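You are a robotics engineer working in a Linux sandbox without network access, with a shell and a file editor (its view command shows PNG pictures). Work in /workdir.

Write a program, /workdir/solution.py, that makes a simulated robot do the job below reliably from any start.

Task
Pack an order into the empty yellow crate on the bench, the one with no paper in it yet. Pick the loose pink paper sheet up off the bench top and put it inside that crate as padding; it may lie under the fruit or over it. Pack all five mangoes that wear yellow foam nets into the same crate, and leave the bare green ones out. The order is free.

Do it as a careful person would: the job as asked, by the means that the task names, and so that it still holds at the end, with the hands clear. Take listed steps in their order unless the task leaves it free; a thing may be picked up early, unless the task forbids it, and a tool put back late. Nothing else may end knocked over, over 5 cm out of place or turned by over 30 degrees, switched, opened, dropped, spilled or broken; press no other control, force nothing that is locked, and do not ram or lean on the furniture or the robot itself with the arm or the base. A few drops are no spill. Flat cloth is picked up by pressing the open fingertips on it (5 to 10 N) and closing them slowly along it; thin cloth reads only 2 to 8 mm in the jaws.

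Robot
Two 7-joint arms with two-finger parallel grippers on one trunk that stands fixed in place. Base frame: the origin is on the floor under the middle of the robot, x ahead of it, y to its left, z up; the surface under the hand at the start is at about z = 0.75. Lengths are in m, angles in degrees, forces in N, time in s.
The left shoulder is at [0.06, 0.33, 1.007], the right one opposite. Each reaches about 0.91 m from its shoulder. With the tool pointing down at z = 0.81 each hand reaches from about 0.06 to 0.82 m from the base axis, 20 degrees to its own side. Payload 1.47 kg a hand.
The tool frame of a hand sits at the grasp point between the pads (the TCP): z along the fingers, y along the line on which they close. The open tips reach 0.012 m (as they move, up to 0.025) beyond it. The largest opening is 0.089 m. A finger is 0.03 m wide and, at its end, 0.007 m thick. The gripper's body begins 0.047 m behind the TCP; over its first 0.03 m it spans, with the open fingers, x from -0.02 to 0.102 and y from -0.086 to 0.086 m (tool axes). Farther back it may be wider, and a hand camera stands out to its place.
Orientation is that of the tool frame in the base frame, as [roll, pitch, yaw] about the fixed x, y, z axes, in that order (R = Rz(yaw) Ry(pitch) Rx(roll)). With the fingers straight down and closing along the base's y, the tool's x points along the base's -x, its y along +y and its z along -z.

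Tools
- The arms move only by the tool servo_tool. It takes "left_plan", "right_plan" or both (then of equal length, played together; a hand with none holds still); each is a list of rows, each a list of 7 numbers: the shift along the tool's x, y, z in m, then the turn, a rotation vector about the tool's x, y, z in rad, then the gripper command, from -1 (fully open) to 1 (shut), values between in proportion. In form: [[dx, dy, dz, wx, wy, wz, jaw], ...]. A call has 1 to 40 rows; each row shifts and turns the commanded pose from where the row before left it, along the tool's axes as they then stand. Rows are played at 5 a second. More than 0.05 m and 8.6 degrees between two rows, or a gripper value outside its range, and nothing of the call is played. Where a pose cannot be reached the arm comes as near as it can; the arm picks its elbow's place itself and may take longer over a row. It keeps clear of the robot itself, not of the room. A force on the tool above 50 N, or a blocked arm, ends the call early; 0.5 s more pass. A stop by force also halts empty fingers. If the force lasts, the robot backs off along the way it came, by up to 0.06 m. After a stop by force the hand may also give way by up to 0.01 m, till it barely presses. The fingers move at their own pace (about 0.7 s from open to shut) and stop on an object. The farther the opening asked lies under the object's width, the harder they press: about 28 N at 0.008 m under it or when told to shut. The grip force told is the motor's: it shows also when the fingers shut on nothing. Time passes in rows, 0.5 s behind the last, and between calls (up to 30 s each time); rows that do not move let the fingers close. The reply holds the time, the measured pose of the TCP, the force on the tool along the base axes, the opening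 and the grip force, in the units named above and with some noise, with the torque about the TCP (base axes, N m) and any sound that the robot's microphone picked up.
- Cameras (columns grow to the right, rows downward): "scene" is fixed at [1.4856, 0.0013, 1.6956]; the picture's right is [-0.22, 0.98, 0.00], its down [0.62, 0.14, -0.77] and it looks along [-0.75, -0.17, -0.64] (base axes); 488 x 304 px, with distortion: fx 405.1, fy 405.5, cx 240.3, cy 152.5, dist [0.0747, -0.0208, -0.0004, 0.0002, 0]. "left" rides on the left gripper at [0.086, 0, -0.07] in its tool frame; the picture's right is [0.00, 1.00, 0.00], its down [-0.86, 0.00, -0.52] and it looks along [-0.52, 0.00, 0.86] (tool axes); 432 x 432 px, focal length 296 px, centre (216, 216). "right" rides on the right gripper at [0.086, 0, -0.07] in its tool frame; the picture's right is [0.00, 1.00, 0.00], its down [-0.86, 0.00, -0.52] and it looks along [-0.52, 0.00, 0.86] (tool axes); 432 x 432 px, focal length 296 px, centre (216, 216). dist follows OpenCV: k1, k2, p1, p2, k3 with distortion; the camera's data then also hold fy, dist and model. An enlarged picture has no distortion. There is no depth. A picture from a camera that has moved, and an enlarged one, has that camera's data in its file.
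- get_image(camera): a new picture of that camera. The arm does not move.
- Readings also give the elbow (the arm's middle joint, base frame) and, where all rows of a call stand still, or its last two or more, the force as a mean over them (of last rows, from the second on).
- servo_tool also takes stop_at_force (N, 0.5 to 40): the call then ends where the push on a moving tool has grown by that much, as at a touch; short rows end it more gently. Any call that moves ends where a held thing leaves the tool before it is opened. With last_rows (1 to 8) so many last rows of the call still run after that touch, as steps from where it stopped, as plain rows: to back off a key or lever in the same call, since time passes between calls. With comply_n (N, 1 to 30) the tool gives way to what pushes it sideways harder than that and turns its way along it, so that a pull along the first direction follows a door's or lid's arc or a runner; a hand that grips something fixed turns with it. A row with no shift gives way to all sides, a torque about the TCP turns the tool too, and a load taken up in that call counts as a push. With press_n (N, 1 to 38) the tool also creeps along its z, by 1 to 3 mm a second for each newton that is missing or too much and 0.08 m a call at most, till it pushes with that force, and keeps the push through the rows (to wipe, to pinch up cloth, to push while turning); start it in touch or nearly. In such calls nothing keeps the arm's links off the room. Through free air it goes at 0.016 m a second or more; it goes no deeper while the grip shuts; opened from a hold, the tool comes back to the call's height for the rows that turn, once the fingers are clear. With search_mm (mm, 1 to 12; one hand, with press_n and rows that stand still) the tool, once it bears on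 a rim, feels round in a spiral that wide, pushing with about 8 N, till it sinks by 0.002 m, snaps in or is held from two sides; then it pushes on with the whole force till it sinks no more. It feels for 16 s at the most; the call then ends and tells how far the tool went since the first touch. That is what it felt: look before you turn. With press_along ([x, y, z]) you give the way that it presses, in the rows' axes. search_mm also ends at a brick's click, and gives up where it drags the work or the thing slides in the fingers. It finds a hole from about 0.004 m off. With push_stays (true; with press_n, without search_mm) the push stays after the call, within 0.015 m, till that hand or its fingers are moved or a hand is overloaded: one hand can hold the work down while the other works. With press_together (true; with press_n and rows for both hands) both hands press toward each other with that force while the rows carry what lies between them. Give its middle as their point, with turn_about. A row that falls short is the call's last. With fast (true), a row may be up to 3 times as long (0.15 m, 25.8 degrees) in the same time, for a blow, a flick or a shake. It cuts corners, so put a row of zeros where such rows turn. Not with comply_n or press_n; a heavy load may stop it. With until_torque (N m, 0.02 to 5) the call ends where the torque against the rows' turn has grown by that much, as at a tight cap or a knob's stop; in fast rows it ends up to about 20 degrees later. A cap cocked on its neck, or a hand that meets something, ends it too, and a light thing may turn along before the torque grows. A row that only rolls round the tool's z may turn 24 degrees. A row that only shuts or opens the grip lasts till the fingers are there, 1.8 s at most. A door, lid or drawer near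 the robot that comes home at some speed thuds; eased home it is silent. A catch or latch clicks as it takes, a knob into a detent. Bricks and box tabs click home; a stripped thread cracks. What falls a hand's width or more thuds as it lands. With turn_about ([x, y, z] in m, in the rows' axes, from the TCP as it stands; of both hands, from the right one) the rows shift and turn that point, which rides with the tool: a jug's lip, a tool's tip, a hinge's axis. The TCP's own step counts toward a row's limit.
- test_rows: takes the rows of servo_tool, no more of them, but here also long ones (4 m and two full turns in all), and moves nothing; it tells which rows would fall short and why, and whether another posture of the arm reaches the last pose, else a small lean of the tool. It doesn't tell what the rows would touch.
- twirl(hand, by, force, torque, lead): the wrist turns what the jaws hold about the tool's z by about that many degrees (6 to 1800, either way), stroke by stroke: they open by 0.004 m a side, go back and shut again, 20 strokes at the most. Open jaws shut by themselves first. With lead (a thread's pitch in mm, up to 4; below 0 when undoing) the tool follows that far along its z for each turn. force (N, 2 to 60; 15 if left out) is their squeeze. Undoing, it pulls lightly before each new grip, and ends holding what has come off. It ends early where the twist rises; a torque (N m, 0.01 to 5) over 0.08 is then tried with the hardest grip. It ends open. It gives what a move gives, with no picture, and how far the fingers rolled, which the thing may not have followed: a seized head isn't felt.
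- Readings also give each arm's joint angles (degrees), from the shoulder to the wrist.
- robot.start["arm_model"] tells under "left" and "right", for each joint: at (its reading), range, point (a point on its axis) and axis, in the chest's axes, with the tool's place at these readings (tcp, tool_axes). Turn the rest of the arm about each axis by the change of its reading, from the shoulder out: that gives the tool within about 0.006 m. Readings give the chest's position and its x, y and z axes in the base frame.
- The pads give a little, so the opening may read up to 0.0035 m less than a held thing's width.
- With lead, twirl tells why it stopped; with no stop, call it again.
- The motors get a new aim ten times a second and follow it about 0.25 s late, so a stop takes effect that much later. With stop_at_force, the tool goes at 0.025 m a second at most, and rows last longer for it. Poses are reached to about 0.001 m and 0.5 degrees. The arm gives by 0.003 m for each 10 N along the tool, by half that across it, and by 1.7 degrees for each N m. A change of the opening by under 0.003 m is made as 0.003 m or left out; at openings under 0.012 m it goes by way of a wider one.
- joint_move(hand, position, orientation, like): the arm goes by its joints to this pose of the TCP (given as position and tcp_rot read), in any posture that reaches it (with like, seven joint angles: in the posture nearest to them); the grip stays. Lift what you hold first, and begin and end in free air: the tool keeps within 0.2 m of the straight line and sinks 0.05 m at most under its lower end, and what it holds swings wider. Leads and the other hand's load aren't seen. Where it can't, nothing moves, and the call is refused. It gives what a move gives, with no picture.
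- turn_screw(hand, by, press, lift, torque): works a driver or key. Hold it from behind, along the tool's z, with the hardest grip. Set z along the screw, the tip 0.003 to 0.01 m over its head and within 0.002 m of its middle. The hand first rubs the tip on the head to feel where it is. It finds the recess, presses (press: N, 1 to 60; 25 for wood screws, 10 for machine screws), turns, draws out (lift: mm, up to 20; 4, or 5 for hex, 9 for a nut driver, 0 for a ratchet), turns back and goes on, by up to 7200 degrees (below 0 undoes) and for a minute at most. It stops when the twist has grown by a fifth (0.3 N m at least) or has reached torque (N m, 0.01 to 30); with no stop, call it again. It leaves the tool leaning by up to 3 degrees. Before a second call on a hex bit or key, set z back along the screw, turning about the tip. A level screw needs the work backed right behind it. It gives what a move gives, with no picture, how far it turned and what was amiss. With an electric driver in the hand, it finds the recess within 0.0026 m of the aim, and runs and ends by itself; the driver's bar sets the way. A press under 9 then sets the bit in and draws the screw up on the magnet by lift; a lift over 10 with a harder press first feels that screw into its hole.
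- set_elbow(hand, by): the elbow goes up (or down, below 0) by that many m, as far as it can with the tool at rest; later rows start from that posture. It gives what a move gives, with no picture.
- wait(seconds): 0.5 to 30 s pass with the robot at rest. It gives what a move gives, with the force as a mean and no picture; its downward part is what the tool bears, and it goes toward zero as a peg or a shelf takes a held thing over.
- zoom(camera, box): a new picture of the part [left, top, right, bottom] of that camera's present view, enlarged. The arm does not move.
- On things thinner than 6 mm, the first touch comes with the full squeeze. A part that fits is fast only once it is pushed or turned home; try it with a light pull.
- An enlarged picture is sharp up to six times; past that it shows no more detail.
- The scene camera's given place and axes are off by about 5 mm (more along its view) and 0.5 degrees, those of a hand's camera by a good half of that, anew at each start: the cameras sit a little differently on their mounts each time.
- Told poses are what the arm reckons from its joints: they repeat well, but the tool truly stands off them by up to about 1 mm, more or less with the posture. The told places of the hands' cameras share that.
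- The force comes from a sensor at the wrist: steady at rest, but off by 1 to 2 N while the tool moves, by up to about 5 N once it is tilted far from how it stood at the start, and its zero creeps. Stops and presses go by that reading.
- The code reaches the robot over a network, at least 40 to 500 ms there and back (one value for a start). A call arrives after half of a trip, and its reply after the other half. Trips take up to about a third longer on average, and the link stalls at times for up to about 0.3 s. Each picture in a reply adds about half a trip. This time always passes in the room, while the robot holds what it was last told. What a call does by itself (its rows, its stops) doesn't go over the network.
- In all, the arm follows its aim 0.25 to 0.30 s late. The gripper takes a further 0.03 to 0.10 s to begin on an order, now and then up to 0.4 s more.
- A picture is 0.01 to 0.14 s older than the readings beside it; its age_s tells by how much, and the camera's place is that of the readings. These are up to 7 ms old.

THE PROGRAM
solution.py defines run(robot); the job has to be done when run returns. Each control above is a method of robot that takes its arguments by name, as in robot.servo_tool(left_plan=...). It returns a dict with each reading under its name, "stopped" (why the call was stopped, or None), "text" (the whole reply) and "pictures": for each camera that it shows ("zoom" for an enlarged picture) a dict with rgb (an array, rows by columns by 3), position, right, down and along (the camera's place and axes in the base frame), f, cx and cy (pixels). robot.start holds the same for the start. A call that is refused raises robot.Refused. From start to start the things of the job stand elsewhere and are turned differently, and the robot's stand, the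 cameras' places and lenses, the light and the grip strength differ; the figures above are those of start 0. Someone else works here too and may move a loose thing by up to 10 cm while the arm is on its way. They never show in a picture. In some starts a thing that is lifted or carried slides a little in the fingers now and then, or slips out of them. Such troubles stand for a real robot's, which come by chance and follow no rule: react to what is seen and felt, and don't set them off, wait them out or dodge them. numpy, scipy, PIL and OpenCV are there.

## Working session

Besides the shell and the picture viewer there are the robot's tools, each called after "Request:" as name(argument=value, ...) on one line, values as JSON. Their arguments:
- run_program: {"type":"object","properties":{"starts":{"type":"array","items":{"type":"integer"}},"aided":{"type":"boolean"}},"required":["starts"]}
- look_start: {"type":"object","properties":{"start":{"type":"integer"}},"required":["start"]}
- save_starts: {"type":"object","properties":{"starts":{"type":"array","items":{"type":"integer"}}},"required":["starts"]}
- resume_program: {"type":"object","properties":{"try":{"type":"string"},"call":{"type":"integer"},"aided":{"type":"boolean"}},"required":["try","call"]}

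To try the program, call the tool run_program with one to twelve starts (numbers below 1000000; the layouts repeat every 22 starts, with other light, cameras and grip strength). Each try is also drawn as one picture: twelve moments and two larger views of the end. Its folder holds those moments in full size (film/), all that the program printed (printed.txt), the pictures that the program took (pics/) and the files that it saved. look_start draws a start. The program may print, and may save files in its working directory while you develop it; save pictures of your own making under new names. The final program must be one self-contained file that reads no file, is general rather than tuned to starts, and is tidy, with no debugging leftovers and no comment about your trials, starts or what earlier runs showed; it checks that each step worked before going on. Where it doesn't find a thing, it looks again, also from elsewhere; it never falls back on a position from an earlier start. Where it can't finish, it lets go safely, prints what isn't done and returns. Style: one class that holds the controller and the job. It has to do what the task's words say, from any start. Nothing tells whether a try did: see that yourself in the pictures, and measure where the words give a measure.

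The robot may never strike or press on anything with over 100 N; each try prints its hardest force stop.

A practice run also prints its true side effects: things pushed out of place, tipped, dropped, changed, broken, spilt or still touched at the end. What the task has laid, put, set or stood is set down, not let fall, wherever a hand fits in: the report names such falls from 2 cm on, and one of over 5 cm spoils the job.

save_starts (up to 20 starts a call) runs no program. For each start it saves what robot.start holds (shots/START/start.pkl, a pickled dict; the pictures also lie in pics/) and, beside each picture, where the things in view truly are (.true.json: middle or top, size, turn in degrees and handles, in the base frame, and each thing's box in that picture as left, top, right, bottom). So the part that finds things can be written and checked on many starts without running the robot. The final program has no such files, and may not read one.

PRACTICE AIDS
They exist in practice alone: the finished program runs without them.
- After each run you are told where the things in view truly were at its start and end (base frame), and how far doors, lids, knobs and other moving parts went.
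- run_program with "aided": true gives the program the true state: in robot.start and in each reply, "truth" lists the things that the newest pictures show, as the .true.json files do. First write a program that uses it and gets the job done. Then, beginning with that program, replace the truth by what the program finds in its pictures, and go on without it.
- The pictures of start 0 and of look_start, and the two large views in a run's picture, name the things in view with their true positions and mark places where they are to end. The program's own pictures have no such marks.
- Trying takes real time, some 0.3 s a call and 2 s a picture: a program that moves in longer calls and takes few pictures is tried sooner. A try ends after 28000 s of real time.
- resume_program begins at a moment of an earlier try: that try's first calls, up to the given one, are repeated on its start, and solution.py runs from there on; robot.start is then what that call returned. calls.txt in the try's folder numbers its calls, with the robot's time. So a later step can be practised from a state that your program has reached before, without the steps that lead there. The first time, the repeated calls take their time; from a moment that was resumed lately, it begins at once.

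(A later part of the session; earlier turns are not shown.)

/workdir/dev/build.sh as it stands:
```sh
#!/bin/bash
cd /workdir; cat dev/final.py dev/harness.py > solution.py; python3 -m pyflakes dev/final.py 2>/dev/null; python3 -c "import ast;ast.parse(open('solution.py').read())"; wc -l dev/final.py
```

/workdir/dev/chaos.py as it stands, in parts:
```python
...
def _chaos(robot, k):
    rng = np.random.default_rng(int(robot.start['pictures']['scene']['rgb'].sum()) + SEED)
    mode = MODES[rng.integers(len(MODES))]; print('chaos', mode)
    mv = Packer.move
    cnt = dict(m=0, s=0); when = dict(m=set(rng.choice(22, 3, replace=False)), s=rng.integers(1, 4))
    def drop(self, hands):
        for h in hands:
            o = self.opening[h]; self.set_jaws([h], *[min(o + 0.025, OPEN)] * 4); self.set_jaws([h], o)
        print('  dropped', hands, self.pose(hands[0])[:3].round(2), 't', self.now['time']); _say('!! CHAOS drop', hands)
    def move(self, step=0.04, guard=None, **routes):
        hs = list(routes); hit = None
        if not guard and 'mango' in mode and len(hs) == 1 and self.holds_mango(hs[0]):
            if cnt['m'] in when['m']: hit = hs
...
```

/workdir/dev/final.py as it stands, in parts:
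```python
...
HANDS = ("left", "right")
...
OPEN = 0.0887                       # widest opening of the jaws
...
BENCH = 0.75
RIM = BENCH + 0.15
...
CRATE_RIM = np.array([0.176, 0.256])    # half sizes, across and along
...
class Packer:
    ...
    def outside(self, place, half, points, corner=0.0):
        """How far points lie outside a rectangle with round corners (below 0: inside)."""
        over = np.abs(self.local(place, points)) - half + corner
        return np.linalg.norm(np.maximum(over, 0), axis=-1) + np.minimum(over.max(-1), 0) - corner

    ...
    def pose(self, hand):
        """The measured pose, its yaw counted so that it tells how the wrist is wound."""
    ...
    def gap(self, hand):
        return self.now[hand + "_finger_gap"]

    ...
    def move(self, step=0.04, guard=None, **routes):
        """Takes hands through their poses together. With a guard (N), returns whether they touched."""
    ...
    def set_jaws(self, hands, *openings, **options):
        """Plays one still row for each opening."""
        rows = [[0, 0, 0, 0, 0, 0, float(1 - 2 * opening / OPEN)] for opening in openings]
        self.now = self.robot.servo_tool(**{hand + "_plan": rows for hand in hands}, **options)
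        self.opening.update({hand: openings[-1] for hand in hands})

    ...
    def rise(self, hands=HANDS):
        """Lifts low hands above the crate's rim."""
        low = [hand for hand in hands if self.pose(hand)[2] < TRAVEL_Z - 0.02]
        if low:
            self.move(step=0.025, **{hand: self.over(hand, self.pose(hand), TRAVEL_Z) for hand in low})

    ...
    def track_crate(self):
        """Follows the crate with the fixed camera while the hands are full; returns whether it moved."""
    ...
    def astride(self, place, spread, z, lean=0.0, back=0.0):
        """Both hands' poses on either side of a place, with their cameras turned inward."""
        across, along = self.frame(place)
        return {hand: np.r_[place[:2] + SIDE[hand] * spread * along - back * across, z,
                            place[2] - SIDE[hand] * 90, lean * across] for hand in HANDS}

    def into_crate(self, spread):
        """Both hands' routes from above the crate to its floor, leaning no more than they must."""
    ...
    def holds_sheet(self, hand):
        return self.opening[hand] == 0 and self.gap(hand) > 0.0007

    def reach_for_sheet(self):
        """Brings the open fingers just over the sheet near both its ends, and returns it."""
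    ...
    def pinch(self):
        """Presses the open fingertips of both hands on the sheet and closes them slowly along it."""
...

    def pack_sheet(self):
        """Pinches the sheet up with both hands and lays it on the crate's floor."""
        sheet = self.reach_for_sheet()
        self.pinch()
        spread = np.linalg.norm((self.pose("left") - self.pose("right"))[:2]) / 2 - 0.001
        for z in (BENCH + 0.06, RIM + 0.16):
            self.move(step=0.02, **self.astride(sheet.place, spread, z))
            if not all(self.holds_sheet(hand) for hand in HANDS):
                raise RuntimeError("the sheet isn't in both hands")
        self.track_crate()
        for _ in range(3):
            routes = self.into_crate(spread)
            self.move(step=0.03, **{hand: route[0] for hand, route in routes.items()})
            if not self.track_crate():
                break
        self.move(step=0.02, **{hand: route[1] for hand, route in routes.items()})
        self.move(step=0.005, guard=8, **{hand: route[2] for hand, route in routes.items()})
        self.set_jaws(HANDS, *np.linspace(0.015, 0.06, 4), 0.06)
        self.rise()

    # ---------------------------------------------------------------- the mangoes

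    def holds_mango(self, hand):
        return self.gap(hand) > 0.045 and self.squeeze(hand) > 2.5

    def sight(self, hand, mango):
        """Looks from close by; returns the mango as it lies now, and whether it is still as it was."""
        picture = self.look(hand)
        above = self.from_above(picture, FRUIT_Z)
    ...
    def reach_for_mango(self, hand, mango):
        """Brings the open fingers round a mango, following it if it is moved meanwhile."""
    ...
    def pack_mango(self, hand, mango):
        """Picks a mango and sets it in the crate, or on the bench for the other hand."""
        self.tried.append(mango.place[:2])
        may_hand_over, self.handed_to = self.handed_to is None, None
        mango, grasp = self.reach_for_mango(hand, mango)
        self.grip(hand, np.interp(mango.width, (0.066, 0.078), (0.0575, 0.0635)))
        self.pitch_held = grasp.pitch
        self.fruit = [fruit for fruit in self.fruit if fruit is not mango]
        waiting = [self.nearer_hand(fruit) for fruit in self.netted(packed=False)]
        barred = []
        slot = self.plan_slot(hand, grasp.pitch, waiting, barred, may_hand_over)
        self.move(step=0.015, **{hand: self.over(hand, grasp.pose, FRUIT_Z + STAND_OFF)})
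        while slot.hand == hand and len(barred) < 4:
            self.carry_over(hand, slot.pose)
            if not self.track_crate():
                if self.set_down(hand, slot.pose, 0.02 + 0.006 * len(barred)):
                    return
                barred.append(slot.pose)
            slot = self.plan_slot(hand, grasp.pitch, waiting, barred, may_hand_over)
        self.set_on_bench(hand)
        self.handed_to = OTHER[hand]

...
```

```bash
cd /workdir && cat > dev/dg.py <<'E'
import sys,re,glob
import numpy as np
out=[]
for d in sys.argv[1:]:
    w=None; last=None
    for line in open(d+'/log.txt'):
        m=re.search(r'<< reach_for_mango.*?width=([\d.]+)',line)
        if m: w=float(m.group(1))
        m=re.search(r'gap ([\d.]+) ([\d.]+)',line)
        if m and 'wait' not in line: last=(float(m.group(1)),float(m.group(2)))
        if '<< grip' in line and w:
            out.append((w-last[0],w,*last,d)); w=None
out.sort()
print(len(out)); print(np.round([o[0]*1000 for o in out],1))
for o in out[-6:]: print(o)
E
python3 dev/dg.py runs/013_start* runs/016_start*; grep -n "<< reach_for_mango" runs/016_start44/log.txt | head -2 | cut -c1-300
```

```text
129
[ 4.8  5.5  6.3  6.3  6.4  6.4  6.4  6.5  6.6  6.8  6.8  6.8  6.8  6.9
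  6.9  6.9  7.   7.1  7.2  7.2  7.3  7.4  7.4  7.4  7.4  7.4  7.5  7.5
  7.6  7.6  7.6  7.8  7.8  7.9  7.9  8.   8.   8.   8.   8.   8.   8.1
  8.1  8.2  8.2  8.3  8.3  8.3  8.3  8.5  8.5  8.5  8.5  8.6  8.7  8.7
  8.7  8.8  8.8  8.8  8.9  8.9  8.9  9.   9.   9.   9.   9.1  9.2  9.3
  9.3  9.3  9.4  9.4  9.4  9.4  9.5  9.5  9.5  9.5  9.6  9.6  9.6  9.6
  9.6  9.6  9.7  9.7  9.7  9.7  9.8  9.8  9.8  9.8  9.8  9.8  9.9 10.
 10.  10.  10.2 10.2 10.2 10.3 10.3 10.3 10.4 10.5 10.5 10.6 10.6 10.8
 10.8 10.9 11.  11.2 11.3 11.3 11.3 11.4 11.5 11.6 11.8 11.8 12.3 12.4
 12.4 12.5 21.7]
(0.011800000000000005, 0.079, 0.0672, 12.7, 'runs/013_start2202')
(0.012300000000000005, 0.08, 0.0677, 10.1, 'runs/013_start660000')
(0.012399999999999994, 0.078, 0.0656, 14.7, 'runs/013_start110008')
(0.012399999999999994, 0.078, 0.0656, 15.1, 'runs/013_start660000')
(0.012499999999999997, 0.074, 0.0615, 11.6, 'runs/013_start4404')
(0.021699999999999997, 0.075, 0.0533, 13.2, 'runs/016_start44')
130:<< reach_for_mango [{place=[  0.441   0.194 178.162] netted=True whole=True quality=1.786 width=0.071}, {hand=left pose=[ 0.441  0.194  0.781 -1.838  9.995 -0.321] pitch=10.000 room=0.027 reachable=True cost=0.014}]
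197:<< reach_for_mango [{place=[   0.329    0.345 -163.107] netted=True whole=True quality=1.684 width=0.077}, {hand=left pose=[ 0.329  0.345  0.781 16.893  4.784  1.453] pitch=5.000 room=0.027 reachable=True cost=1.509}]
```

```bash
cd /workdir && cp dev/final.py dev/final_v016.py && python3 - <<'E'
p='dev/final.py'; s=open(p).read()
old=s[s.index('    def pack_sheet(self):'):s.index('    # ---------------------------------------------------------------- the mangoes')]
new='''    def carry_sheet(self, sheet, spread):
        """Lifts the pinched sheet and brings it over the crate, following the crate if that is moved."""
        for z in (BENCH + 0.06, RIM + 0.16):
            self.move(step=0.02, **self.astride(sheet.place, spread, z))
            if not all(self.holds_sheet(hand) for hand in HANDS):
                raise RuntimeError("the sheet isn't in both hands")
        self.track_crate()
        for _ in range(3):
            self.move(step=0.03, **{hand: route[0] for hand, route in self.into_crate(spread).items()})
            if not self.track_crate():
                break

    def lay_sheet(self, routes):
        """Takes both hands along their routes, the last leg gently, and lets the sheet go."""
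        self.move(step=0.02, **{hand: route[:-1] for hand, route in routes.items()})
        self.move(step=0.005, guard=8, **{hand: route[-1] for hand, route in routes.items()})
        self.set_jaws(HANDS, *np.linspace(0.015, 0.06, 4), 0.06)
        self.rise()

    def pack_sheet(self):
        """Pinches the sheet up with both hands and lays it in the crate; back on the bench if it slips on the way."""
        sheet = self.reach_for_sheet()
        self.pinch()
        spread = np.linalg.norm((self.pose("left") - self.pose("right"))[:2]) / 2 - 0.001
        try:
            self.carry_sheet(sheet, spread)
        except RuntimeError:
            middle = (self.pose("left") + self.pose("right")) / 2
            if self.outside(self.crate, CRATE_RIM, middle) > -0.03:
                high, low = (self.astride(sheet.place, spread, z) for z in (middle[2], BENCH + 0.03))
                self.lay_sheet({hand: [high[hand], low[hand]] for hand in HANDS})
                raise
        self.lay_sheet(self.into_crate(spread))

'''
s=s.replace(old,new)
old='''        self.pitch_held = grasp.pitch
        self.fruit = [fruit for fruit in self.fruit if fruit is not mango]
'''
new='''        if self.gap(hand) < min(mango.width, 0.073) - 0.017:
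            self.set_jaws([hand], OPEN, OPEN, OPEN)
            raise RuntimeError("the fingers closed on the mango's end")
        self.pitch_held = grasp.pitch
        self.fruit = [fruit for fruit in self.fruit if fruit is not mango]
'''
assert old in s; s=s.replace(old,new)
open(p,'w').write(s)
E
cat >> dev/dg.py <<'E'
print('min gaps', sorted((o[2],o[1]) for o in out)[:8])
E
python3 dev/dg.py runs/013_start* runs/016_start* | tail -1; cat dev/build.sh; tail -5 solution.py; sed -n 1,200p dev/harness.py | head -80
```

```text
min gaps [(0.0533, 0.075), (0.0598, 0.067), (0.0605, 0.068), (0.0608, 0.069), (0.0608, 0.07), (0.0608, 0.071), (0.0608, 0.071), (0.0612, 0.066)]
#!/bin/bash
cd /workdir; cat dev/final.py dev/harness.py > solution.py; python3 -m pyflakes dev/final.py 2>/dev/null; python3 -c "import ast;ast.parse(open('solution.py').read())"; wc -l dev/final.py
                _st['stage'] = 9; o = off() * [1, 1, .4]; self.crate = self.crate + o; self.crate_in_scene = self.crate_in_scene + o; print('  crate moved', o.round(2))
        Packer.pack_mango, Packer.sight, Packer.grip = pack_mango, sight, grip
def run(robot):
    p = _Proxy(robot); p.k = Packer(p); _chaos(robot, p.k); p.k.run()
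MODES=['mango sheet1','mango sheet2','belief sheet1', 'belief sheet2']; SEED=0


# ======== dev harness
import time as _t
np.set_printoptions(precision=3, suppress=True, linewidth=200)
_log = open('log.txt', 'w')
def _fmt(x):
    if isinstance(x, SimpleNamespace): return '{' + ' '.join(f'{k}={_fmt(v)}' for k, v in vars(x).items() if k not in ('discs',) and np.size(v) < 20) + '}'
    if isinstance(x, dict): return '<pic>' if 'rgb' in x else '{' + ' '.join(f'{k}={_fmt(v)}' for k, v in x.items()) + '}'
    if isinstance(x, (list, tuple)): return '[' + ', '.join(_fmt(v) for v in x[:8]) + ']'
    if isinstance(x, np.ndarray): return str(x).replace('\n', '') if x.size < 30 else '<arr>'
    if isinstance(x, (float, np.floating)): return '%.3f' % x
    return str(x)
def _say(*a): print(*a, file=_log, flush=True)
class _Proxy:
    def __init__(s, r): s._r = r; s.start = r.start; s.Refused = r.Refused; s.n = 0
    def __getattr__(s, name):
        def call(**kw):
            s.n += 1
            rep = getattr(s._r, name)(**kw)
            if name == 'get_image': _say(f'   #{s.n} pic', kw['camera'])
            else:
                hs = [h for h in HANDS if h + '_plan' in kw or kw.get('hand') == h]
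                _say(f'   #{s.n} {name} t={rep["time"]}', {k: v for k, v in kw.items() if k in ('stop_at_force', 'press_n')} or '', (rep['stopped'] or '')[:130], [x for x in rep['text'].split('\n') if 'sound' in x] or '')
                for h in hs: _say('        ', h[0], rep[h + '_position'], 'F', rep[h + '_contact_force'], 'T', rep[h + '_ft_torque'], 'gap', rep[h + '_finger_gap'], rep[h + '_grasp_force'], 'q', [round(v) for v in rep[h + '_joint angles']], 'ext %.3f' % s.k.elbow_extent('left', np.array(rep['left_joint angles'])) if h == 'left' else '')
            return rep
        return call
def _wrap(name, pre=False):
    f = getattr(Packer, name)
    def g(self, *a, **k):
        if pre: _say('>>', name, _fmt(a))
        try: out = f(self, *a, **k)
        except Exception as e: _say('!!', name, repr(e)); raise
        if name == 'survey': _say('== survey crate', self.crate, 'scene', self.crate_in_scene, 'sheet', self.sheet_packed, '\n' + '\n'.join('      ' + _fmt(x) + (' IN' if self.packed(x) else '') for x in self.fruit))
        elif not pre: _say('<<', name, _fmt(out))
        return out
    setattr(Packer, name, g)
for _n in ('pack_sheet', 'pack_mango', 'set_on_bench', 'survey'): _wrap(_n, True)
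for _n in ('find_sheet', 'sheet_still_there', 'track_crate', 'fit_crate', 'sight', 'reach_for_mango', 'plan_slot', 'set_down', 'girth', 'grip'): _wrap(_n)
def run(robot):
    p = _Proxy(robot); p.k = Packer(p); p.k.run()
```

```bash
cd /workdir && sed -i "s/s=rng.integers(1, 4))/s=2)/" dev/chaos.py && sh dev/build.sh && cat dev/chaos.py >> solution.py && echo "MODES=['sheet1','sheet1','belief sheet1']; SEED=1" >> solution.py
```

```text
956 dev/final.py
```

Request:
run_program(starts=[66,67,68,71,74])

```text
start 66: the program ran to its end; ended at 470 s after 217 calls; force stops 0; side effects: none; picture: runs/017_start66/film.png
truly, at the start (base frame, m): pink paper sheet middle [0.44, -0.1, 0.751], its own corners [[0.286, 0.122, 0.75], [0.294, -0.328, 0.75], [0.594, -0.322, 0.75], [0.586, 0.128, 0.75]], 100% lying open; crate marked MEDIUM middle [0.8, -0.1, 0.825], turned -90.0 degrees; sleeved mango middle [0.337, 0.346, 0.782], turned -163.0 degrees; sleeved mango middle [0.442, 0.193, 0.781], turned -1.0 degrees; sleeved mango middle [0.594, 0.278, 0.782], turned -92.0 degrees; sleeved mango middle [0.548, -0.507, 0.782], turned -28.0 degrees; sleeved mango middle [0.58, -0.74, 0.779], turned 154.0 degrees
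truly, at the end (base frame, m): pink paper sheet middle [0.856, -0.106, 0.784], its own corners [[0.82, 0.127, 0.759], [0.745, -0.31, 0.766], [0.921, -0.325, 0.806], [0.834, 0.06, 0.887]], 52% lying open; crate marked MEDIUM middle [0.8, -0.1, 0.825], turned -90.0 degrees; sleeved mango middle [0.733, -0.273, 0.79], turned 166.0 degrees; sleeved mango middle [0.741, 0.039, 0.789], turned -45.0 degrees; sleeved mango middle [0.787, -0.071, 0.79], turned -41.0 degrees; sleeved mango middle [0.746, -0.175, 0.79], turned 0.0 degrees; sleeved mango middle [0.872, -0.241, 0.788], turned -179.0 degrees
truly, parts that move: fruit scale tare button slides from 0 (shut) to 2 (open) mm: -0 at the start, -0 to -0 on the way, -0 at the end
chaos sheet1
  dropped ['right'] [ 0.58 -0.25  1.05] t 55.7
Trying again: the hand fell short (chaos).
The order is packed.

start 67: the program ran to its end; ended at 389 s after 185 calls; force stops 0; side effects: none; picture: runs/017_start67/film.png
truly, at the start (base frame, m): pink paper sheet middle [0.44, -0.15, 0.751], its own corners [[0.286, 0.072, 0.75], [0.294, -0.378, 0.75], [0.594, -0.372, 0.75], [0.586, 0.077, 0.75]], 100% lying open; crate marked MEDIUM middle [0.8, -0.15, 0.825], turned -90.0 degrees; sleeved mango middle [0.397, 0.268, 0.782], turned 0.0 degrees; sleeved mango middle [0.389, 0.172, 0.781], turned 7.0 degrees; sleeved mango middle [0.766, 0.217, 0.782], turned -5.0 degrees; sleeved mango middle [0.288, -0.545, 0.782], turned -75.0 degrees; sleeved mango middle [0.54, -0.569, 0.779], turned 164.0 degrees
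truly, at the end (base frame, m): pink paper sheet middle [0.802, -0.148, 0.77], its own corners [[0.652, 0.069, 0.785], [0.67, -0.374, 0.777], [0.934, -0.361, 0.821], [0.94, 0.075, 0.802]], 95% lying open; crate marked MEDIUM middle [0.8, -0.15, 0.825], turned -90.0 degrees; sleeved mango middle [0.778, 0.023, 0.791], turned 23.0 degrees; sleeved mango middle [0.761, -0.081, 0.789], turned -43.0 degrees; sleeved mango middle [0.716, -0.291, 0.79], turned -48.0 degrees; sleeved mango middle [0.836, -0.268, 0.79], turned -1.0 degrees; sleeved mango middle [0.738, -0.191, 0.788], turned 179.0 degrees
truly, parts that move: spray bottle trigger turns from 0 (shut) to 20 (open) degrees: -0 at the start, -0 to -0 on the way, -0 at the end
chaos sheet1
  dropped ['left'] [0.71 0.   1.04] t 58.5
The order is packed.

start 68: the program ran to its end; ended at 451 s after 215 calls; force stops 0; side effects: none; picture: runs/017_start68/film.png
truly, at the start (base frame, m): pink paper sheet middle [0.44, -0.15, 0.751], its own corners [[0.286, 0.072, 0.75], [0.294, -0.378, 0.75], [0.594, -0.372, 0.75], [0.586, 0.077, 0.75]], 100% lying open; crate marked MEDIUM middle [0.8, -0.15, 0.825], turned -90.0 degrees; sleeved mango middle [0.465, 0.31, 0.782], turned 0.0 degrees; sleeved mango middle [0.412, 0.162, 0.781], turned 175.0 degrees; sleeved mango middle [0.814, 0.258, 0.782], turned 8.0 degrees; sleeved mango middle [0.353, -0.477, 0.782], turned -165.0 degrees; sleeved mango middle [0.46, -0.634, 0.779], turned -83.0 degrees
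truly, at the end (base frame, m): pink paper sheet middle [0.807, -0.151, 0.77], its own corners [[0.754, 0.069, 0.8], [0.73, -0.36, 0.769], [0.873, -0.371, 0.8], [0.91, 0.031, 0.84]], 58% lying open; crate marked MEDIUM middle [0.8, -0.15, 0.825], turned -90.0 degrees; sleeved mango middle [0.751, -0.094, 0.791], turned -51.0 degrees; sleeved mango middle [0.825, -0.033, 0.789], turned 173.0 degrees; sleeved mango middle [0.709, -0.292, 0.79], turned -52.0 degrees; sleeved mango middle [0.837, -0.307, 0.79], turned 158.0 degrees; sleeved mango middle [0.839, -0.202, 0.79], turned -1.0 degrees
chaos sheet1
  dropped ['right'] [ 0.53 -0.3   1.05] t 55.4
Trying again: the hand fell short (chaos).
The order is packed.

start 71: the program ran to its end; ended at 435 s after 218 calls; force stops 0; side effects: none; picture: runs/017_start71/film.png
truly, at the start (base frame, m): pink paper sheet middle [0.39, -0.1, 0.751], its own corners [[0.236, 0.122, 0.75], [0.244, -0.328, 0.75], [0.544, -0.322, 0.75], [0.536, 0.127, 0.75]], 100% lying open; crate marked MEDIUM middle [0.793, -0.123, 0.825], turned -89.0 degrees; sleeved mango middle [0.336, 0.338, 0.782], turned -146.0 degrees; sleeved mango middle [0.368, 0.198, 0.781], turned 0.0 degrees; sleeved mango middle [0.671, 0.247, 0.782], turned 96.0 degrees; sleeved mango middle [0.426, -0.534, 0.782], turned -87.0 degrees; sleeved mango middle [0.399, -0.747, 0.779], turned -102.0 degrees
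truly, at the end (base frame, m): pink paper sheet middle [0.807, -0.13, 0.769], its own corners [[0.711, 0.096, 0.759], [0.669, -0.335, 0.769], [0.905, -0.348, 0.805], [0.932, 0.084, 0.762]], 77% lying open; crate marked MEDIUM middle [0.793, -0.123, 0.825], turned -89.0 degrees; sleeved mango middle [0.774, -0.1, 0.791], turned 141.0 degrees; sleeved mango middle [0.729, 0.016, 0.789], turned -44.0 degrees; sleeved mango middle [0.721, -0.302, 0.79], turned 134.0 degrees; sleeved mango middle [0.872, -0.271, 0.79], turned 0.0 degrees; sleeved mango middle [0.755, -0.21, 0.79], turned 2.0 degrees
truly, parts that move: spray bottle trigger turns from 0 (shut) to 20 (open) degrees: -0 at the start, -0 to -0 on the way, -0 at the end
chaos sheet1
  dropped ['right'] [ 0.5  -0.26  1.05] t 48.3
Trying again: the hand fell short (chaos).
The order is packed.

start 74: the program ran to its end; ended at 437 s after 212 calls; force stops 0; side effects: none; picture: runs/017_start74/film.png
truly, at the start (base frame, m): pink paper sheet middle [0.44, -0.15, 0.751], its own corners [[0.286, 0.072, 0.75], [0.294, -0.378, 0.75], [0.594, -0.372, 0.75], [0.586, 0.077, 0.75]], 100% lying open; crate marked MEDIUM middle [0.8, -0.15, 0.825], turned -90.0 degrees; sleeved mango middle [0.64, 0.317, 0.782], turned 1.0 degrees; sleeved mango middle [0.418, 0.148, 0.781], turned 0.0 degrees; sleeved mango middle [0.813, 0.217, 0.782], turned 14.0 degrees; sleeved mango middle [0.311, -0.446, 0.782], turned 166.0 degrees; sleeved mango middle [0.491, -0.626, 0.779], turned 143.0 degrees
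truly, at the end (base frame, m): pink paper sheet middle [0.747, -0.151, 0.781], its own corners [[0.713, 0.071, 0.851], [0.732, -0.317, 0.837], [0.859, -0.349, 0.826], [0.849, 0.072, 0.771]], 61% lying open; crate marked MEDIUM middle [0.8, -0.15, 0.825], turned -90.0 degrees; sleeved mango middle [0.812, 0.005, 0.791], turned -47.0 degrees; sleeved mango middle [0.861, -0.241, 0.789], turned 23.0 degrees; sleeved mango middle [0.775, -0.068, 0.79], turned -59.0 degrees; sleeved mango middle [0.75, -0.183, 0.793], turned -158.0 degrees; sleeved mango middle [0.732, -0.286, 0.788], turned 159.0 degrees
chaos sheet1
  dropped ['right'] [ 0.61 -0.3   1.05] t 51.2
Trying again: the hand fell short (chaos).
The order is packed.
```

```bash
cd /workdir && cp dev/final.py solution.py && python3 -m pyflakes solution.py; awk 'length>120{print FILENAME": "FNR": "length}' solution.py; md5sum solution.py
```

```text
solution.py: 365: 125
f5312ad2ffafe22e41c3247d85aae3be  solution.py
python3.13: No module named pyflakes
```

Request:
run_program(starts=[11,12,13,14,15,16,17,18,19,20,21])

```text
start 11: the program ran to its end; ended at 339 s after 169 calls; force stops 0; side effects: none; picture: runs/018_start11/film.png
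truly, at the start (base frame, m): pink paper sheet middle [0.39, -0.1, 0.751], its own corners [[0.236, 0.122, 0.75], [0.244, -0.328, 0.75], [0.544, -0.322, 0.75], [0.536, 0.127, 0.75]], 100% lying open; crate marked MEDIUM middle [0.75, -0.1, 0.825], turned -90.0 degrees; sleeved mango middle [0.275, 0.291, 0.782], turned 1.0 degrees; sleeved mango middle [0.428, 0.294, 0.781], turned 82.0 degrees; sleeved mango middle [0.757, 0.286, 0.782], turned 132.0 degrees; sleeved mango middle [0.276, -0.452, 0.782], turned -136.0 degrees; sleeved mango middle [0.475, -0.583, 0.779], turned -104.0 degrees
truly, at the end (base frame, m): pink paper sheet middle [0.736, -0.095, 0.768], its own corners [[0.616, 0.126, 0.764], [0.629, -0.3, 0.826], [0.864, -0.306, 0.782], [0.855, 0.119, 0.765]], 77% lying open; crate marked MEDIUM middle [0.75, -0.1, 0.825], turned -90.0 degrees; sleeved mango middle [0.817, 0.024, 0.791], turned 18.0 degrees; sleeved mango middle [0.678, 0.034, 0.789], turned -46.0 degrees; sleeved mango middle [0.716, -0.079, 0.79], turned 160.0 degrees; sleeved mango middle [0.769, -0.237, 0.794], turned 22.0 degrees; sleeved mango middle [0.682, -0.174, 0.788], turned 23.0 degrees
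truly, parts that move: spray bottle trigger turns from 0 (shut) to 20 (open) degrees: -0 at the start, -0 to -0 on the way, -0 at the end
The order is packed.

start 12: the program ran to its end; ended at 353 s after 164 calls; force stops 0; side effects: none; picture: runs/018_start12/film.png
truly, at the start (base frame, m): pink paper sheet middle [0.39, -0.1, 0.751], its own corners [[0.236, 0.122, 0.75], [0.244, -0.328, 0.75], [0.544, -0.322, 0.75], [0.536, 0.127, 0.75]], 100% lying open; crate marked MEDIUM middle [0.75, -0.1, 0.825], turned -90.0 degrees; sleeved mango middle [0.352, 0.35, 0.782], turned 169.0 degrees; sleeved mango middle [0.43, 0.205, 0.781], turned 15.0 degrees; sleeved mango middle [0.789, 0.23, 0.782], turned 163.0 degrees; sleeved mango middle [0.43, -0.449, 0.782], turned 32.0 degrees; sleeved mango middle [0.232, -0.613, 0.779], turned -91.0 degrees
truly, at the end (base frame, m): pink paper sheet middle [0.737, -0.117, 0.768], its own corners [[0.695, 0.13, 0.758], [0.592, -0.288, 0.824], [0.77, -0.33, 0.804], [0.907, 0.051, 0.799]], 75% lying open; crate marked MEDIUM middle [0.75, -0.1, 0.825], turned -90.0 degrees; sleeved mango middle [0.703, -0.063, 0.791], turned 141.0 degrees; sleeved mango middle [0.674, 0.054, 0.789], turned -45.0 degrees; sleeved mango middle [0.811, 0.032, 0.79], turned 157.0 degrees; sleeved mango middle [0.683, -0.175, 0.79], turned 22.0 degrees; sleeved mango middle [0.758, -0.229, 0.789], turned 27.0 degrees
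truly, parts that move: spray bottle trigger turns from 0 (shut) to 20 (open) degrees: -0 at the start, -0 to -0 on the way, -0 at the end
The order is packed.

start 13: the program ran to its end; ended at 364 s after 167 calls; force stops 0; side effects: none; picture: runs/018_start13/film.png
truly, at the start (base frame, m): pink paper sheet middle [0.39, -0.1, 0.751], its own corners [[0.236, 0.122, 0.75], [0.244, -0.328, 0.75], [0.544, -0.322, 0.75], [0.536, 0.127, 0.75]], 100% lying open; crate marked MEDIUM middle [0.781, -0.034, 0.825], turned -93.0 degrees; sleeved mango middle [0.335, 0.363, 0.782], turned -1.0 degrees; sleeved mango middle [0.368, 0.198, 0.781], turned 0.0 degrees; sleeved mango middle [0.622, 0.351, 0.782], turned -5.0 degrees; sleeved mango middle [0.31, -0.519, 0.782], turned 75.0 degrees; sleeved mango middle [0.395, -0.744, 0.779], turned -112.0 degrees
truly, at the end (base frame, m): pink paper sheet middle [0.792, -0.027, 0.769], its own corners [[0.671, 0.203, 0.773], [0.648, -0.236, 0.801], [0.922, -0.256, 0.788], [0.926, 0.193, 0.791]], 91% lying open; crate marked MEDIUM middle [0.781, -0.034, 0.825], turned -93.0 degrees; sleeved mango middle [0.833, 0.118, 0.791], turned -23.0 degrees; sleeved mango middle [0.718, 0.102, 0.789], turned -48.0 degrees; sleeved mango middle [0.726, -0.003, 0.79], turned -27.0 degrees; sleeved mango middle [0.833, -0.163, 0.79], turned -163.0 degrees; sleeved mango middle [0.709, -0.108, 0.788], turned 18.0 degrees
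truly, parts that move: spray bottle trigger turns from 0 (shut) to 20 (open) degrees: -0 at the start, -0 to -0 on the way, -0 at the end; fruit scale tare button slides from 0 (shut) to 2 (open) mm: -0 at the start, -0 to -0 on the way, -0 at the end
The order is packed.

start 14: the program ran to its end; ended at 360 s after 167 calls; force stops 0; side effects: none; picture: runs/018_start14/film.png
truly, at the start (base frame, m): pink paper sheet middle [0.39, 0.0, 0.751], its own corners [[0.236, 0.222, 0.75], [0.244, -0.228, 0.75], [0.544, -0.222, 0.75], [0.536, 0.227, 0.75]], 100% lying open; crate marked MEDIUM middle [0.75, 0.0, 0.825], turned -90.0 degrees; sleeved mango middle [0.305, 0.44, 0.782], turned -41.0 degrees; sleeved mango middle [0.328, 0.29, 0.781], turned -1.0 degrees; sleeved mango middle [0.744, 0.407, 0.782], turned 57.0 degrees; sleeved mango middle [0.399, -0.311, 0.782], turned 1.0 degrees; sleeved mango middle [0.348, -0.475, 0.779], turned 134.0 degrees
truly, at the end (base frame, m): pink paper sheet middle [0.774, -0.007, 0.768], its own corners [[0.633, 0.217, 0.761], [0.65, -0.22, 0.812], [0.889, -0.236, 0.784], [0.907, 0.205, 0.815]], 89% lying open; crate marked MEDIUM middle [0.75, 0.0, 0.825], turned -90.0 degrees; sleeved mango middle [0.822, 0.122, 0.791], turned -24.0 degrees; sleeved mango middle [0.687, 0.121, 0.789], turned -24.0 degrees; sleeved mango middle [0.692, 0.023, 0.79], turned -24.0 degrees; sleeved mango middle [0.782, -0.126, 0.794], turned 23.0 degrees; sleeved mango middle [0.683, -0.077, 0.788], turned -158.0 degrees
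The order is packed.

start 15: the program ran to its end; ended at 316 s after 164 calls; force stops 0; side effects: none; picture: runs/018_start15/film.png
truly, at the start (base frame, m): pink paper sheet middle [0.39, -0.15, 0.751], its own corners [[0.236, 0.072, 0.75], [0.244, -0.378, 0.75], [0.544, -0.372, 0.75], [0.536, 0.078, 0.75]], 100% lying open; crate marked MEDIUM middle [0.753, -0.136, 0.825], turned 96.0 degrees; sleeved mango middle [0.288, 0.297, 0.782], turned -180.0 degrees; sleeved mango middle [0.368, 0.148, 0.781], turned 0.0 degrees; sleeved mango middle [0.537, 0.252, 0.782], turned -76.0 degrees; sleeved mango middle [0.303, -0.473, 0.782], turned -4.0 degrees; sleeved mango middle [0.381, -0.67, 0.779], turned 109.0 degrees
truly, at the end (base frame, m): pink paper sheet middle [0.734, -0.134, 0.766], its own corners [[0.601, 0.079, 0.779], [0.636, -0.365, 0.768], [0.874, -0.344, 0.778], [0.825, 0.099, 0.758]], 80% lying open; crate marked MEDIUM middle [0.753, -0.136, 0.825], turned 96.0 degrees; sleeved mango middle [0.668, 0.002, 0.79], turned 134.0 degrees; sleeved mango middle [0.688, -0.115, 0.789], turned -44.0 degrees; sleeved mango middle [0.786, -0.043, 0.79], turned -51.0 degrees; sleeved mango middle [0.688, -0.236, 0.79], turned 28.0 degrees; sleeved mango middle [0.816, -0.262, 0.788], turned -170.0 degrees
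The order is packed.

start 16: the program ran to its end; ended at 367 s after 169 calls; force stops 0; side effects: none; picture: runs/018_start16/film.png
truly, at the start (base frame, m): pink paper sheet middle [0.39, -0.05, 0.751], its own corners [[0.236, 0.172, 0.75], [0.244, -0.278, 0.75], [0.544, -0.272, 0.75], [0.536, 0.177, 0.75]], 100% lying open; crate marked MEDIUM middle [0.75, -0.05, 0.825], turned -90.0 degrees; sleeved mango middle [0.415, 0.382, 0.782], turned 68.0 degrees; sleeved mango middle [0.368, 0.248, 0.781], turned 0.0 degrees; sleeved mango middle [0.579, 0.393, 0.782], turned -107.0 degrees; sleeved mango middle [0.427, -0.376, 0.782], turned 17.0 degrees; sleeved mango middle [0.345, -0.664, 0.779], turned 108.0 degrees
truly, at the end (base frame, m): pink paper sheet middle [0.766, -0.042, 0.772], its own corners [[0.614, 0.173, 0.758], [0.642, -0.275, 0.776], [0.903, -0.24, 0.864], [0.892, 0.182, 0.775]], 92% lying open; crate marked MEDIUM middle [0.75, -0.05, 0.825], turned -90.0 degrees; sleeved mango middle [0.813, 0.086, 0.791], turned -24.0 degrees; sleeved mango middle [0.711, -0.005, 0.789], turned -24.0 degrees; sleeved mango middle [0.671, 0.119, 0.79], turned 133.0 degrees; sleeved mango middle [0.739, -0.183, 0.79], turned 22.0 degrees; sleeved mango middle [0.692, -0.099, 0.788], turned -158.0 degrees
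The order is packed.

start 17: the program ran to its end; ended at 358 s after 165 calls; force stops 0; side effects: none; picture: runs/018_start17/film.png
truly, at the start (base frame, m): pink paper sheet middle [0.39, -0.05, 0.751], its own corners [[0.236, 0.172, 0.75], [0.244, -0.278, 0.75], [0.544, -0.272, 0.75], [0.536, 0.177, 0.75]], 100% lying open; crate marked MEDIUM middle [0.75, -0.05, 0.825], turned -90.0 degrees; sleeved mango middle [0.305, 0.387, 0.782], turned -66.0 degrees; sleeved mango middle [0.329, 0.25, 0.781], turned 2.0 degrees; sleeved mango middle [0.67, 0.345, 0.782], turned -13.0 degrees; sleeved mango middle [0.275, -0.351, 0.782], turned -149.0 degrees; sleeved mango middle [0.42, -0.654, 0.779], turned -43.0 degrees
truly, at the end (base frame, m): pink paper sheet middle [0.729, -0.046, 0.77], its own corners [[0.598, 0.172, 0.795], [0.606, -0.277, 0.769], [0.856, -0.183, 0.845], [0.831, 0.174, 0.79]], 82% lying open; crate marked MEDIUM middle [0.75, -0.05, 0.825], turned -90.0 degrees; sleeved mango middle [0.706, 0.077, 0.793], turned -47.0 degrees; sleeved mango middle [0.685, -0.024, 0.789], turned -23.0 degrees; sleeved mango middle [0.83, 0.072, 0.79], turned -21.0 degrees; sleeved mango middle [0.739, -0.188, 0.791], turned -134.0 degrees; sleeved mango middle [0.671, -0.124, 0.788], turned 22.0 degrees
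truly, parts that move: spray bottle trigger turns from 0 (shut) to 20 (open) degrees: -0 at the start, -0 to -0 on the way, -0 at the end
The order is packed.

start 18: the program ran to its end; ended at 446 s after 213 calls; force stops 0; side effects: none; picture: runs/018_start18/film.png
truly, at the start (base frame, m): pink paper sheet middle [0.39, 0.1, 0.751], its own corners [[0.236, 0.322, 0.75], [0.244, -0.128, 0.75], [0.544, -0.122, 0.75], [0.536, 0.327, 0.75]], 100% lying open; crate marked MEDIUM middle [0.78, 0.088, 0.825], turned 86.0 degrees; sleeved mango middle [0.358, 0.546, 0.782], turned 178.0 degrees; sleeved mango middle [0.341, 0.399, 0.781], turned 152.0 degrees; sleeved mango middle [0.751, 0.484, 0.782], turned 69.0 degrees; sleeved mango middle [0.36, -0.24, 0.782], turned -12.0 degrees; sleeved mango middle [0.323, -0.571, 0.779], turned 114.0 degrees
truly, at the end (base frame, m): pink paper sheet middle [0.771, 0.082, 0.772], its own corners [[0.703, 0.33, 0.802], [0.61, -0.105, 0.791], [0.799, -0.152, 0.833], [0.95, 0.244, 0.827]], 83% lying open; crate marked MEDIUM middle [0.78, 0.088, 0.825], turned 86.0 degrees; sleeved mango middle [0.728, 0.169, 0.79], turned 152.0 degrees; sleeved mango middle [0.715, 0.062, 0.789], turned 154.0 degrees; sleeved mango middle [0.844, 0.212, 0.79], turned -4.0 degrees; sleeved mango middle [0.831, 0.086, 0.794], turned -5.0 degrees; sleeved mango middle [0.708, -0.048, 0.791], turned -141.0 degrees
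The order is packed.

start 19: the program ran to its end; ended at 320 s after 167 calls; force stops 0; side effects: none; picture: runs/018_start19/film.png
truly, at the start (base frame, m): pink paper sheet middle [0.39, -0.1, 0.751], its own corners [[0.236, 0.122, 0.75], [0.244, -0.328, 0.75], [0.544, -0.322, 0.75], [0.536, 0.127, 0.75]], 100% lying open; crate marked MEDIUM middle [0.75, -0.1, 0.825], turned -90.0 degrees; sleeved mango middle [0.285, 0.301, 0.782], turned 177.0 degrees; sleeved mango middle [0.4, 0.166, 0.781], turned -1.0 degrees; sleeved mango middle [0.608, 0.224, 0.782], turned -176.0 degrees; sleeved mango middle [0.496, -0.42, 0.782], turned -1.0 degrees; sleeved mango middle [0.302, -0.561, 0.779], turned -161.0 degrees
truly, at the end (base frame, m): pink paper sheet middle [0.753, -0.093, 0.772], its own corners [[0.627, 0.104, 0.804], [0.653, -0.322, 0.809], [0.908, -0.275, 0.838], [0.812, 0.131, 0.81]], 81% lying open; crate marked MEDIUM middle [0.75, -0.1, 0.825], turned -90.0 degrees; sleeved mango middle [0.701, -0.092, 0.793], turned 154.0 degrees; sleeved mango middle [0.678, 0.018, 0.789], turned 21.0 degrees; sleeved mango middle [0.824, 0.032, 0.79], turned 140.0 degrees; sleeved mango middle [0.778, -0.242, 0.79], turned 18.0 degrees; sleeved mango middle [0.687, -0.188, 0.788], turned -180.0 degrees
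The order is packed.

start 20: the program ran to its end; ended at 329 s after 165 calls; force stops 0; side effects: none; picture: runs/018_start20/film.png
truly, at the start (base frame, m): pink paper sheet middle [0.39, -0.1, 0.751], its own corners [[0.236, 0.122, 0.75], [0.244, -0.328, 0.75], [0.544, -0.322, 0.75], [0.536, 0.127, 0.75]], 100% lying open; crate marked MEDIUM middle [0.75, -0.1, 0.825], turned -90.0 degrees; sleeved mango middle [0.263, 0.191, 0.782], turned -16.0 degrees; sleeved mango middle [0.499, 0.261, 0.781], turned -102.0 degrees; sleeved mango middle [0.708, 0.236, 0.782], turned 21.0 degrees; sleeved mango middle [0.35, -0.37, 0.782], turned 1.0 degrees; sleeved mango middle [0.3, -0.726, 0.779], turned -70.0 degrees
truly, at the end (base frame, m): pink paper sheet middle [0.776, -0.101, 0.771], its own corners [[0.649, 0.131, 0.771], [0.623, -0.313, 0.784], [0.837, -0.28, 0.854], [0.908, 0.106, 0.83]], 88% lying open; crate marked MEDIUM middle [0.75, -0.1, 0.825], turned -90.0 degrees; sleeved mango middle [0.729, -0.092, 0.791], turned -47.0 degrees; sleeved mango middle [0.691, 0.04, 0.789], turned 133.0 degrees; sleeved mango middle [0.822, 0.025, 0.79], turned -23.0 degrees; sleeved mango middle [0.799, -0.204, 0.792], turned -23.0 degrees; sleeved mango middle [0.688, -0.235, 0.788], turned -22.0 degrees
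truly, parts that move: spray bottle trigger turns from 0 (shut) to 20 (open) degrees: -0 at the start, -0 to -0 on the way, -0 at the end
The order is packed.

start 21: the program ran to its end; ended at 361 s after 166 calls; force stops 0; side effects: none; picture: runs/018_start21/film.png
truly, at the start (base frame, m): pink paper sheet middle [0.39, -0.1, 0.751], its own corners [[0.236, 0.122, 0.75], [0.244, -0.328, 0.75], [0.544, -0.322, 0.75], [0.536, 0.127, 0.75]], 100% lying open; crate marked MEDIUM middle [0.742, -0.037, 0.825], turned -90.0 degrees; sleeved mango middle [0.467, 0.325, 0.782], turned 96.0 degrees; sleeved mango middle [0.308, 0.32, 0.781], turned -165.0 degrees; sleeved mango middle [0.614, 0.33, 0.782], turned -93.0 degrees; sleeved mango middle [0.518, -0.417, 0.782], turned -180.0 degrees; sleeved mango middle [0.447, -0.608, 0.779], turned 57.0 degrees
truly, at the end (base frame, m): pink paper sheet middle [0.725, -0.037, 0.769], its own corners [[0.584, 0.181, 0.796], [0.594, -0.263, 0.77], [0.861, -0.259, 0.785], [0.857, 0.173, 0.832]], 93% lying open; crate marked MEDIUM middle [0.742, -0.037, 0.825], turned -90.0 degrees; sleeved mango middle [0.816, 0.024, 0.791], turned 160.0 degrees; sleeved mango middle [0.684, 0.104, 0.789], turned 158.0 degrees; sleeved mango middle [0.665, -0.016, 0.79], turned 158.0 degrees; sleeved mango middle [0.785, -0.149, 0.79], turned -156.0 degrees; sleeved mango middle [0.664, -0.158, 0.788], turned -133.0 degrees
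The order is packed.
```

View /workdir/runs/018_start18/film.png

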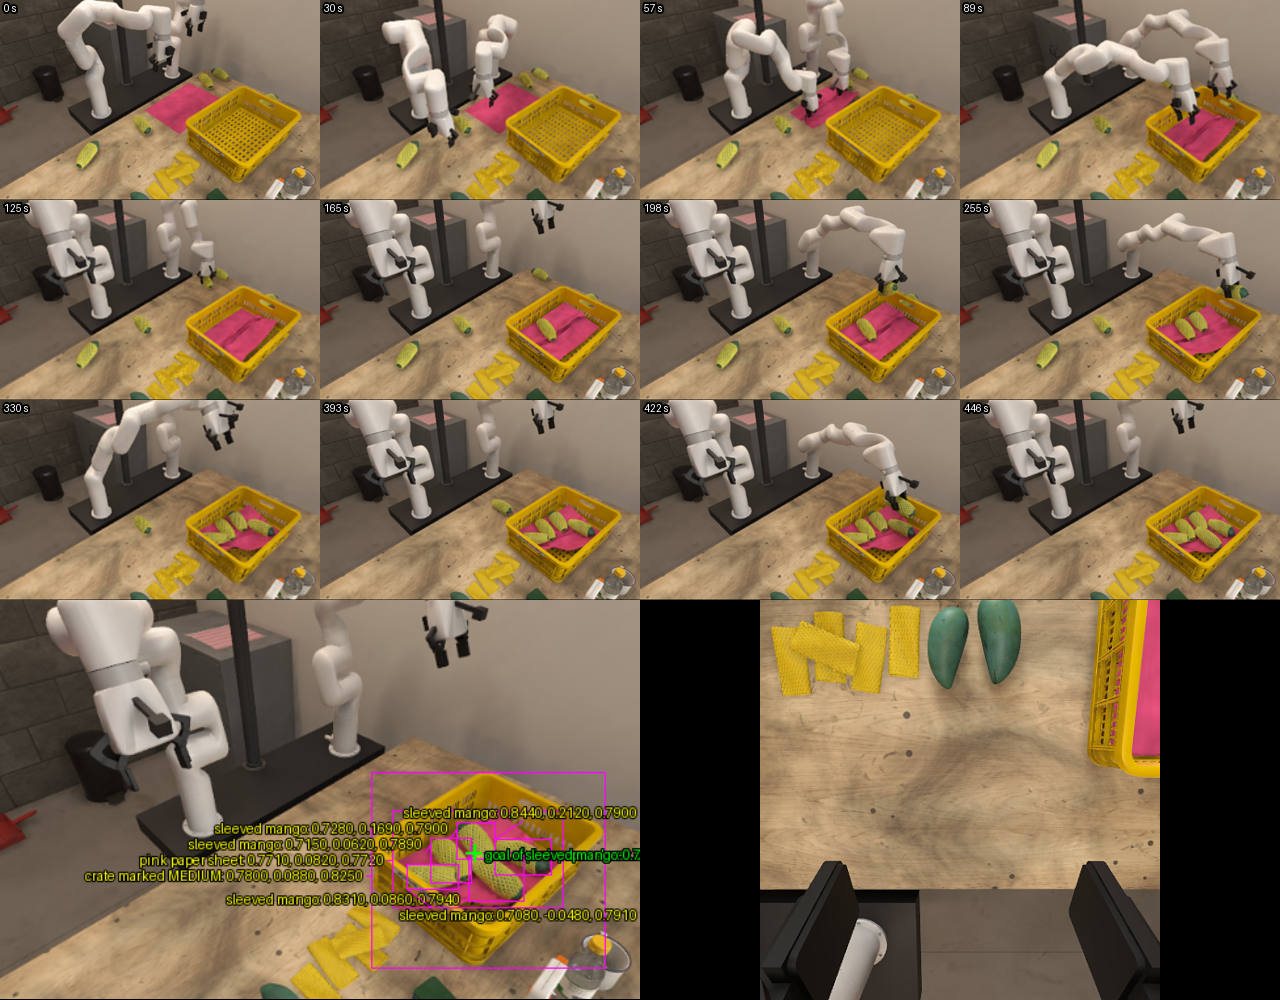

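```bash
cd /workdir && ls runs/018_start18/film runs/018_start18 | head -30; cat dev/sheet.py; head -5 runs/018_start18/calls.txt | cut -c1-250; grep -il "thud\|crack" runs/018_start*/calls.txt
```

```text
runs/018_start18:
calls.txt
film
film.png
pics
printed.txt
solution.py

runs/018_start18/film:
00_0s.png
01_30s.png
02_57s.png
03_89s.png
04_125s.png
05_165s.png
06_198s.png
07_255s.png
08_330s.png
09_393s.png
10_422s.png
11_446s.png
import sys,cv2,numpy as np
# usage: sheet.py cols height files...
cols=int(sys.argv[1]); H=int(sys.argv[2]); ims=[]
for f in sys.argv[3:]:
    im=cv2.imread(f); im=cv2.resize(im,None,fx=H/im.shape[0],fy=H/im.shape[0],interpolation=cv2.INTER_AREA if H<im.shape[0] else cv2.INTER_CUBIC)
    cv2.putText(im,f.split('/')[-1][:-4],(4,16),0,0.5,(255,255,255),1,cv2.LINE_AA); ims.append(im)
rows=[np.hstack(ims[k:k+cols]) for k in range(0,len(ims),cols)]
W=max(r.shape[1] for r in rows)
cv2.imwrite('/workdir/dev/m.png',np.vstack([np.pad(r,((0,0),(0,W-r.shape[1]),(0,0))) for r in rows]))
1 2.3 s joint_move
2 8.2 s servo_tool
3 9.8 s joint_move
4 10.0 s get_image
5 10.5 s get_image
```

```bash
cd /workdir && python3 - <<'E'
import glob,cv2,numpy as np
ims=[]
for s in range(11,22):
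    f=sorted(glob.glob(f'runs/018_start{s}/film/11_*'))[0]
    im=cv2.imread(f); h,w=im.shape[:2]
    im=im[int(h*.2):,int(w*.35):]
    im=cv2.resize(im,(400,308),interpolation=cv2.INTER_CUBIC)
    cv2.putText(im,str(s),(4,20),0,0.7,(255,255,255),2,cv2.LINE_AA); ims.append(im)
ims.append(np.zeros_like(im))
cv2.imwrite('dev/ends018.png',np.vstack([np.hstack(ims[k:k+4]) for k in (0,4,8)]))
E
```

```text
(no output)
```

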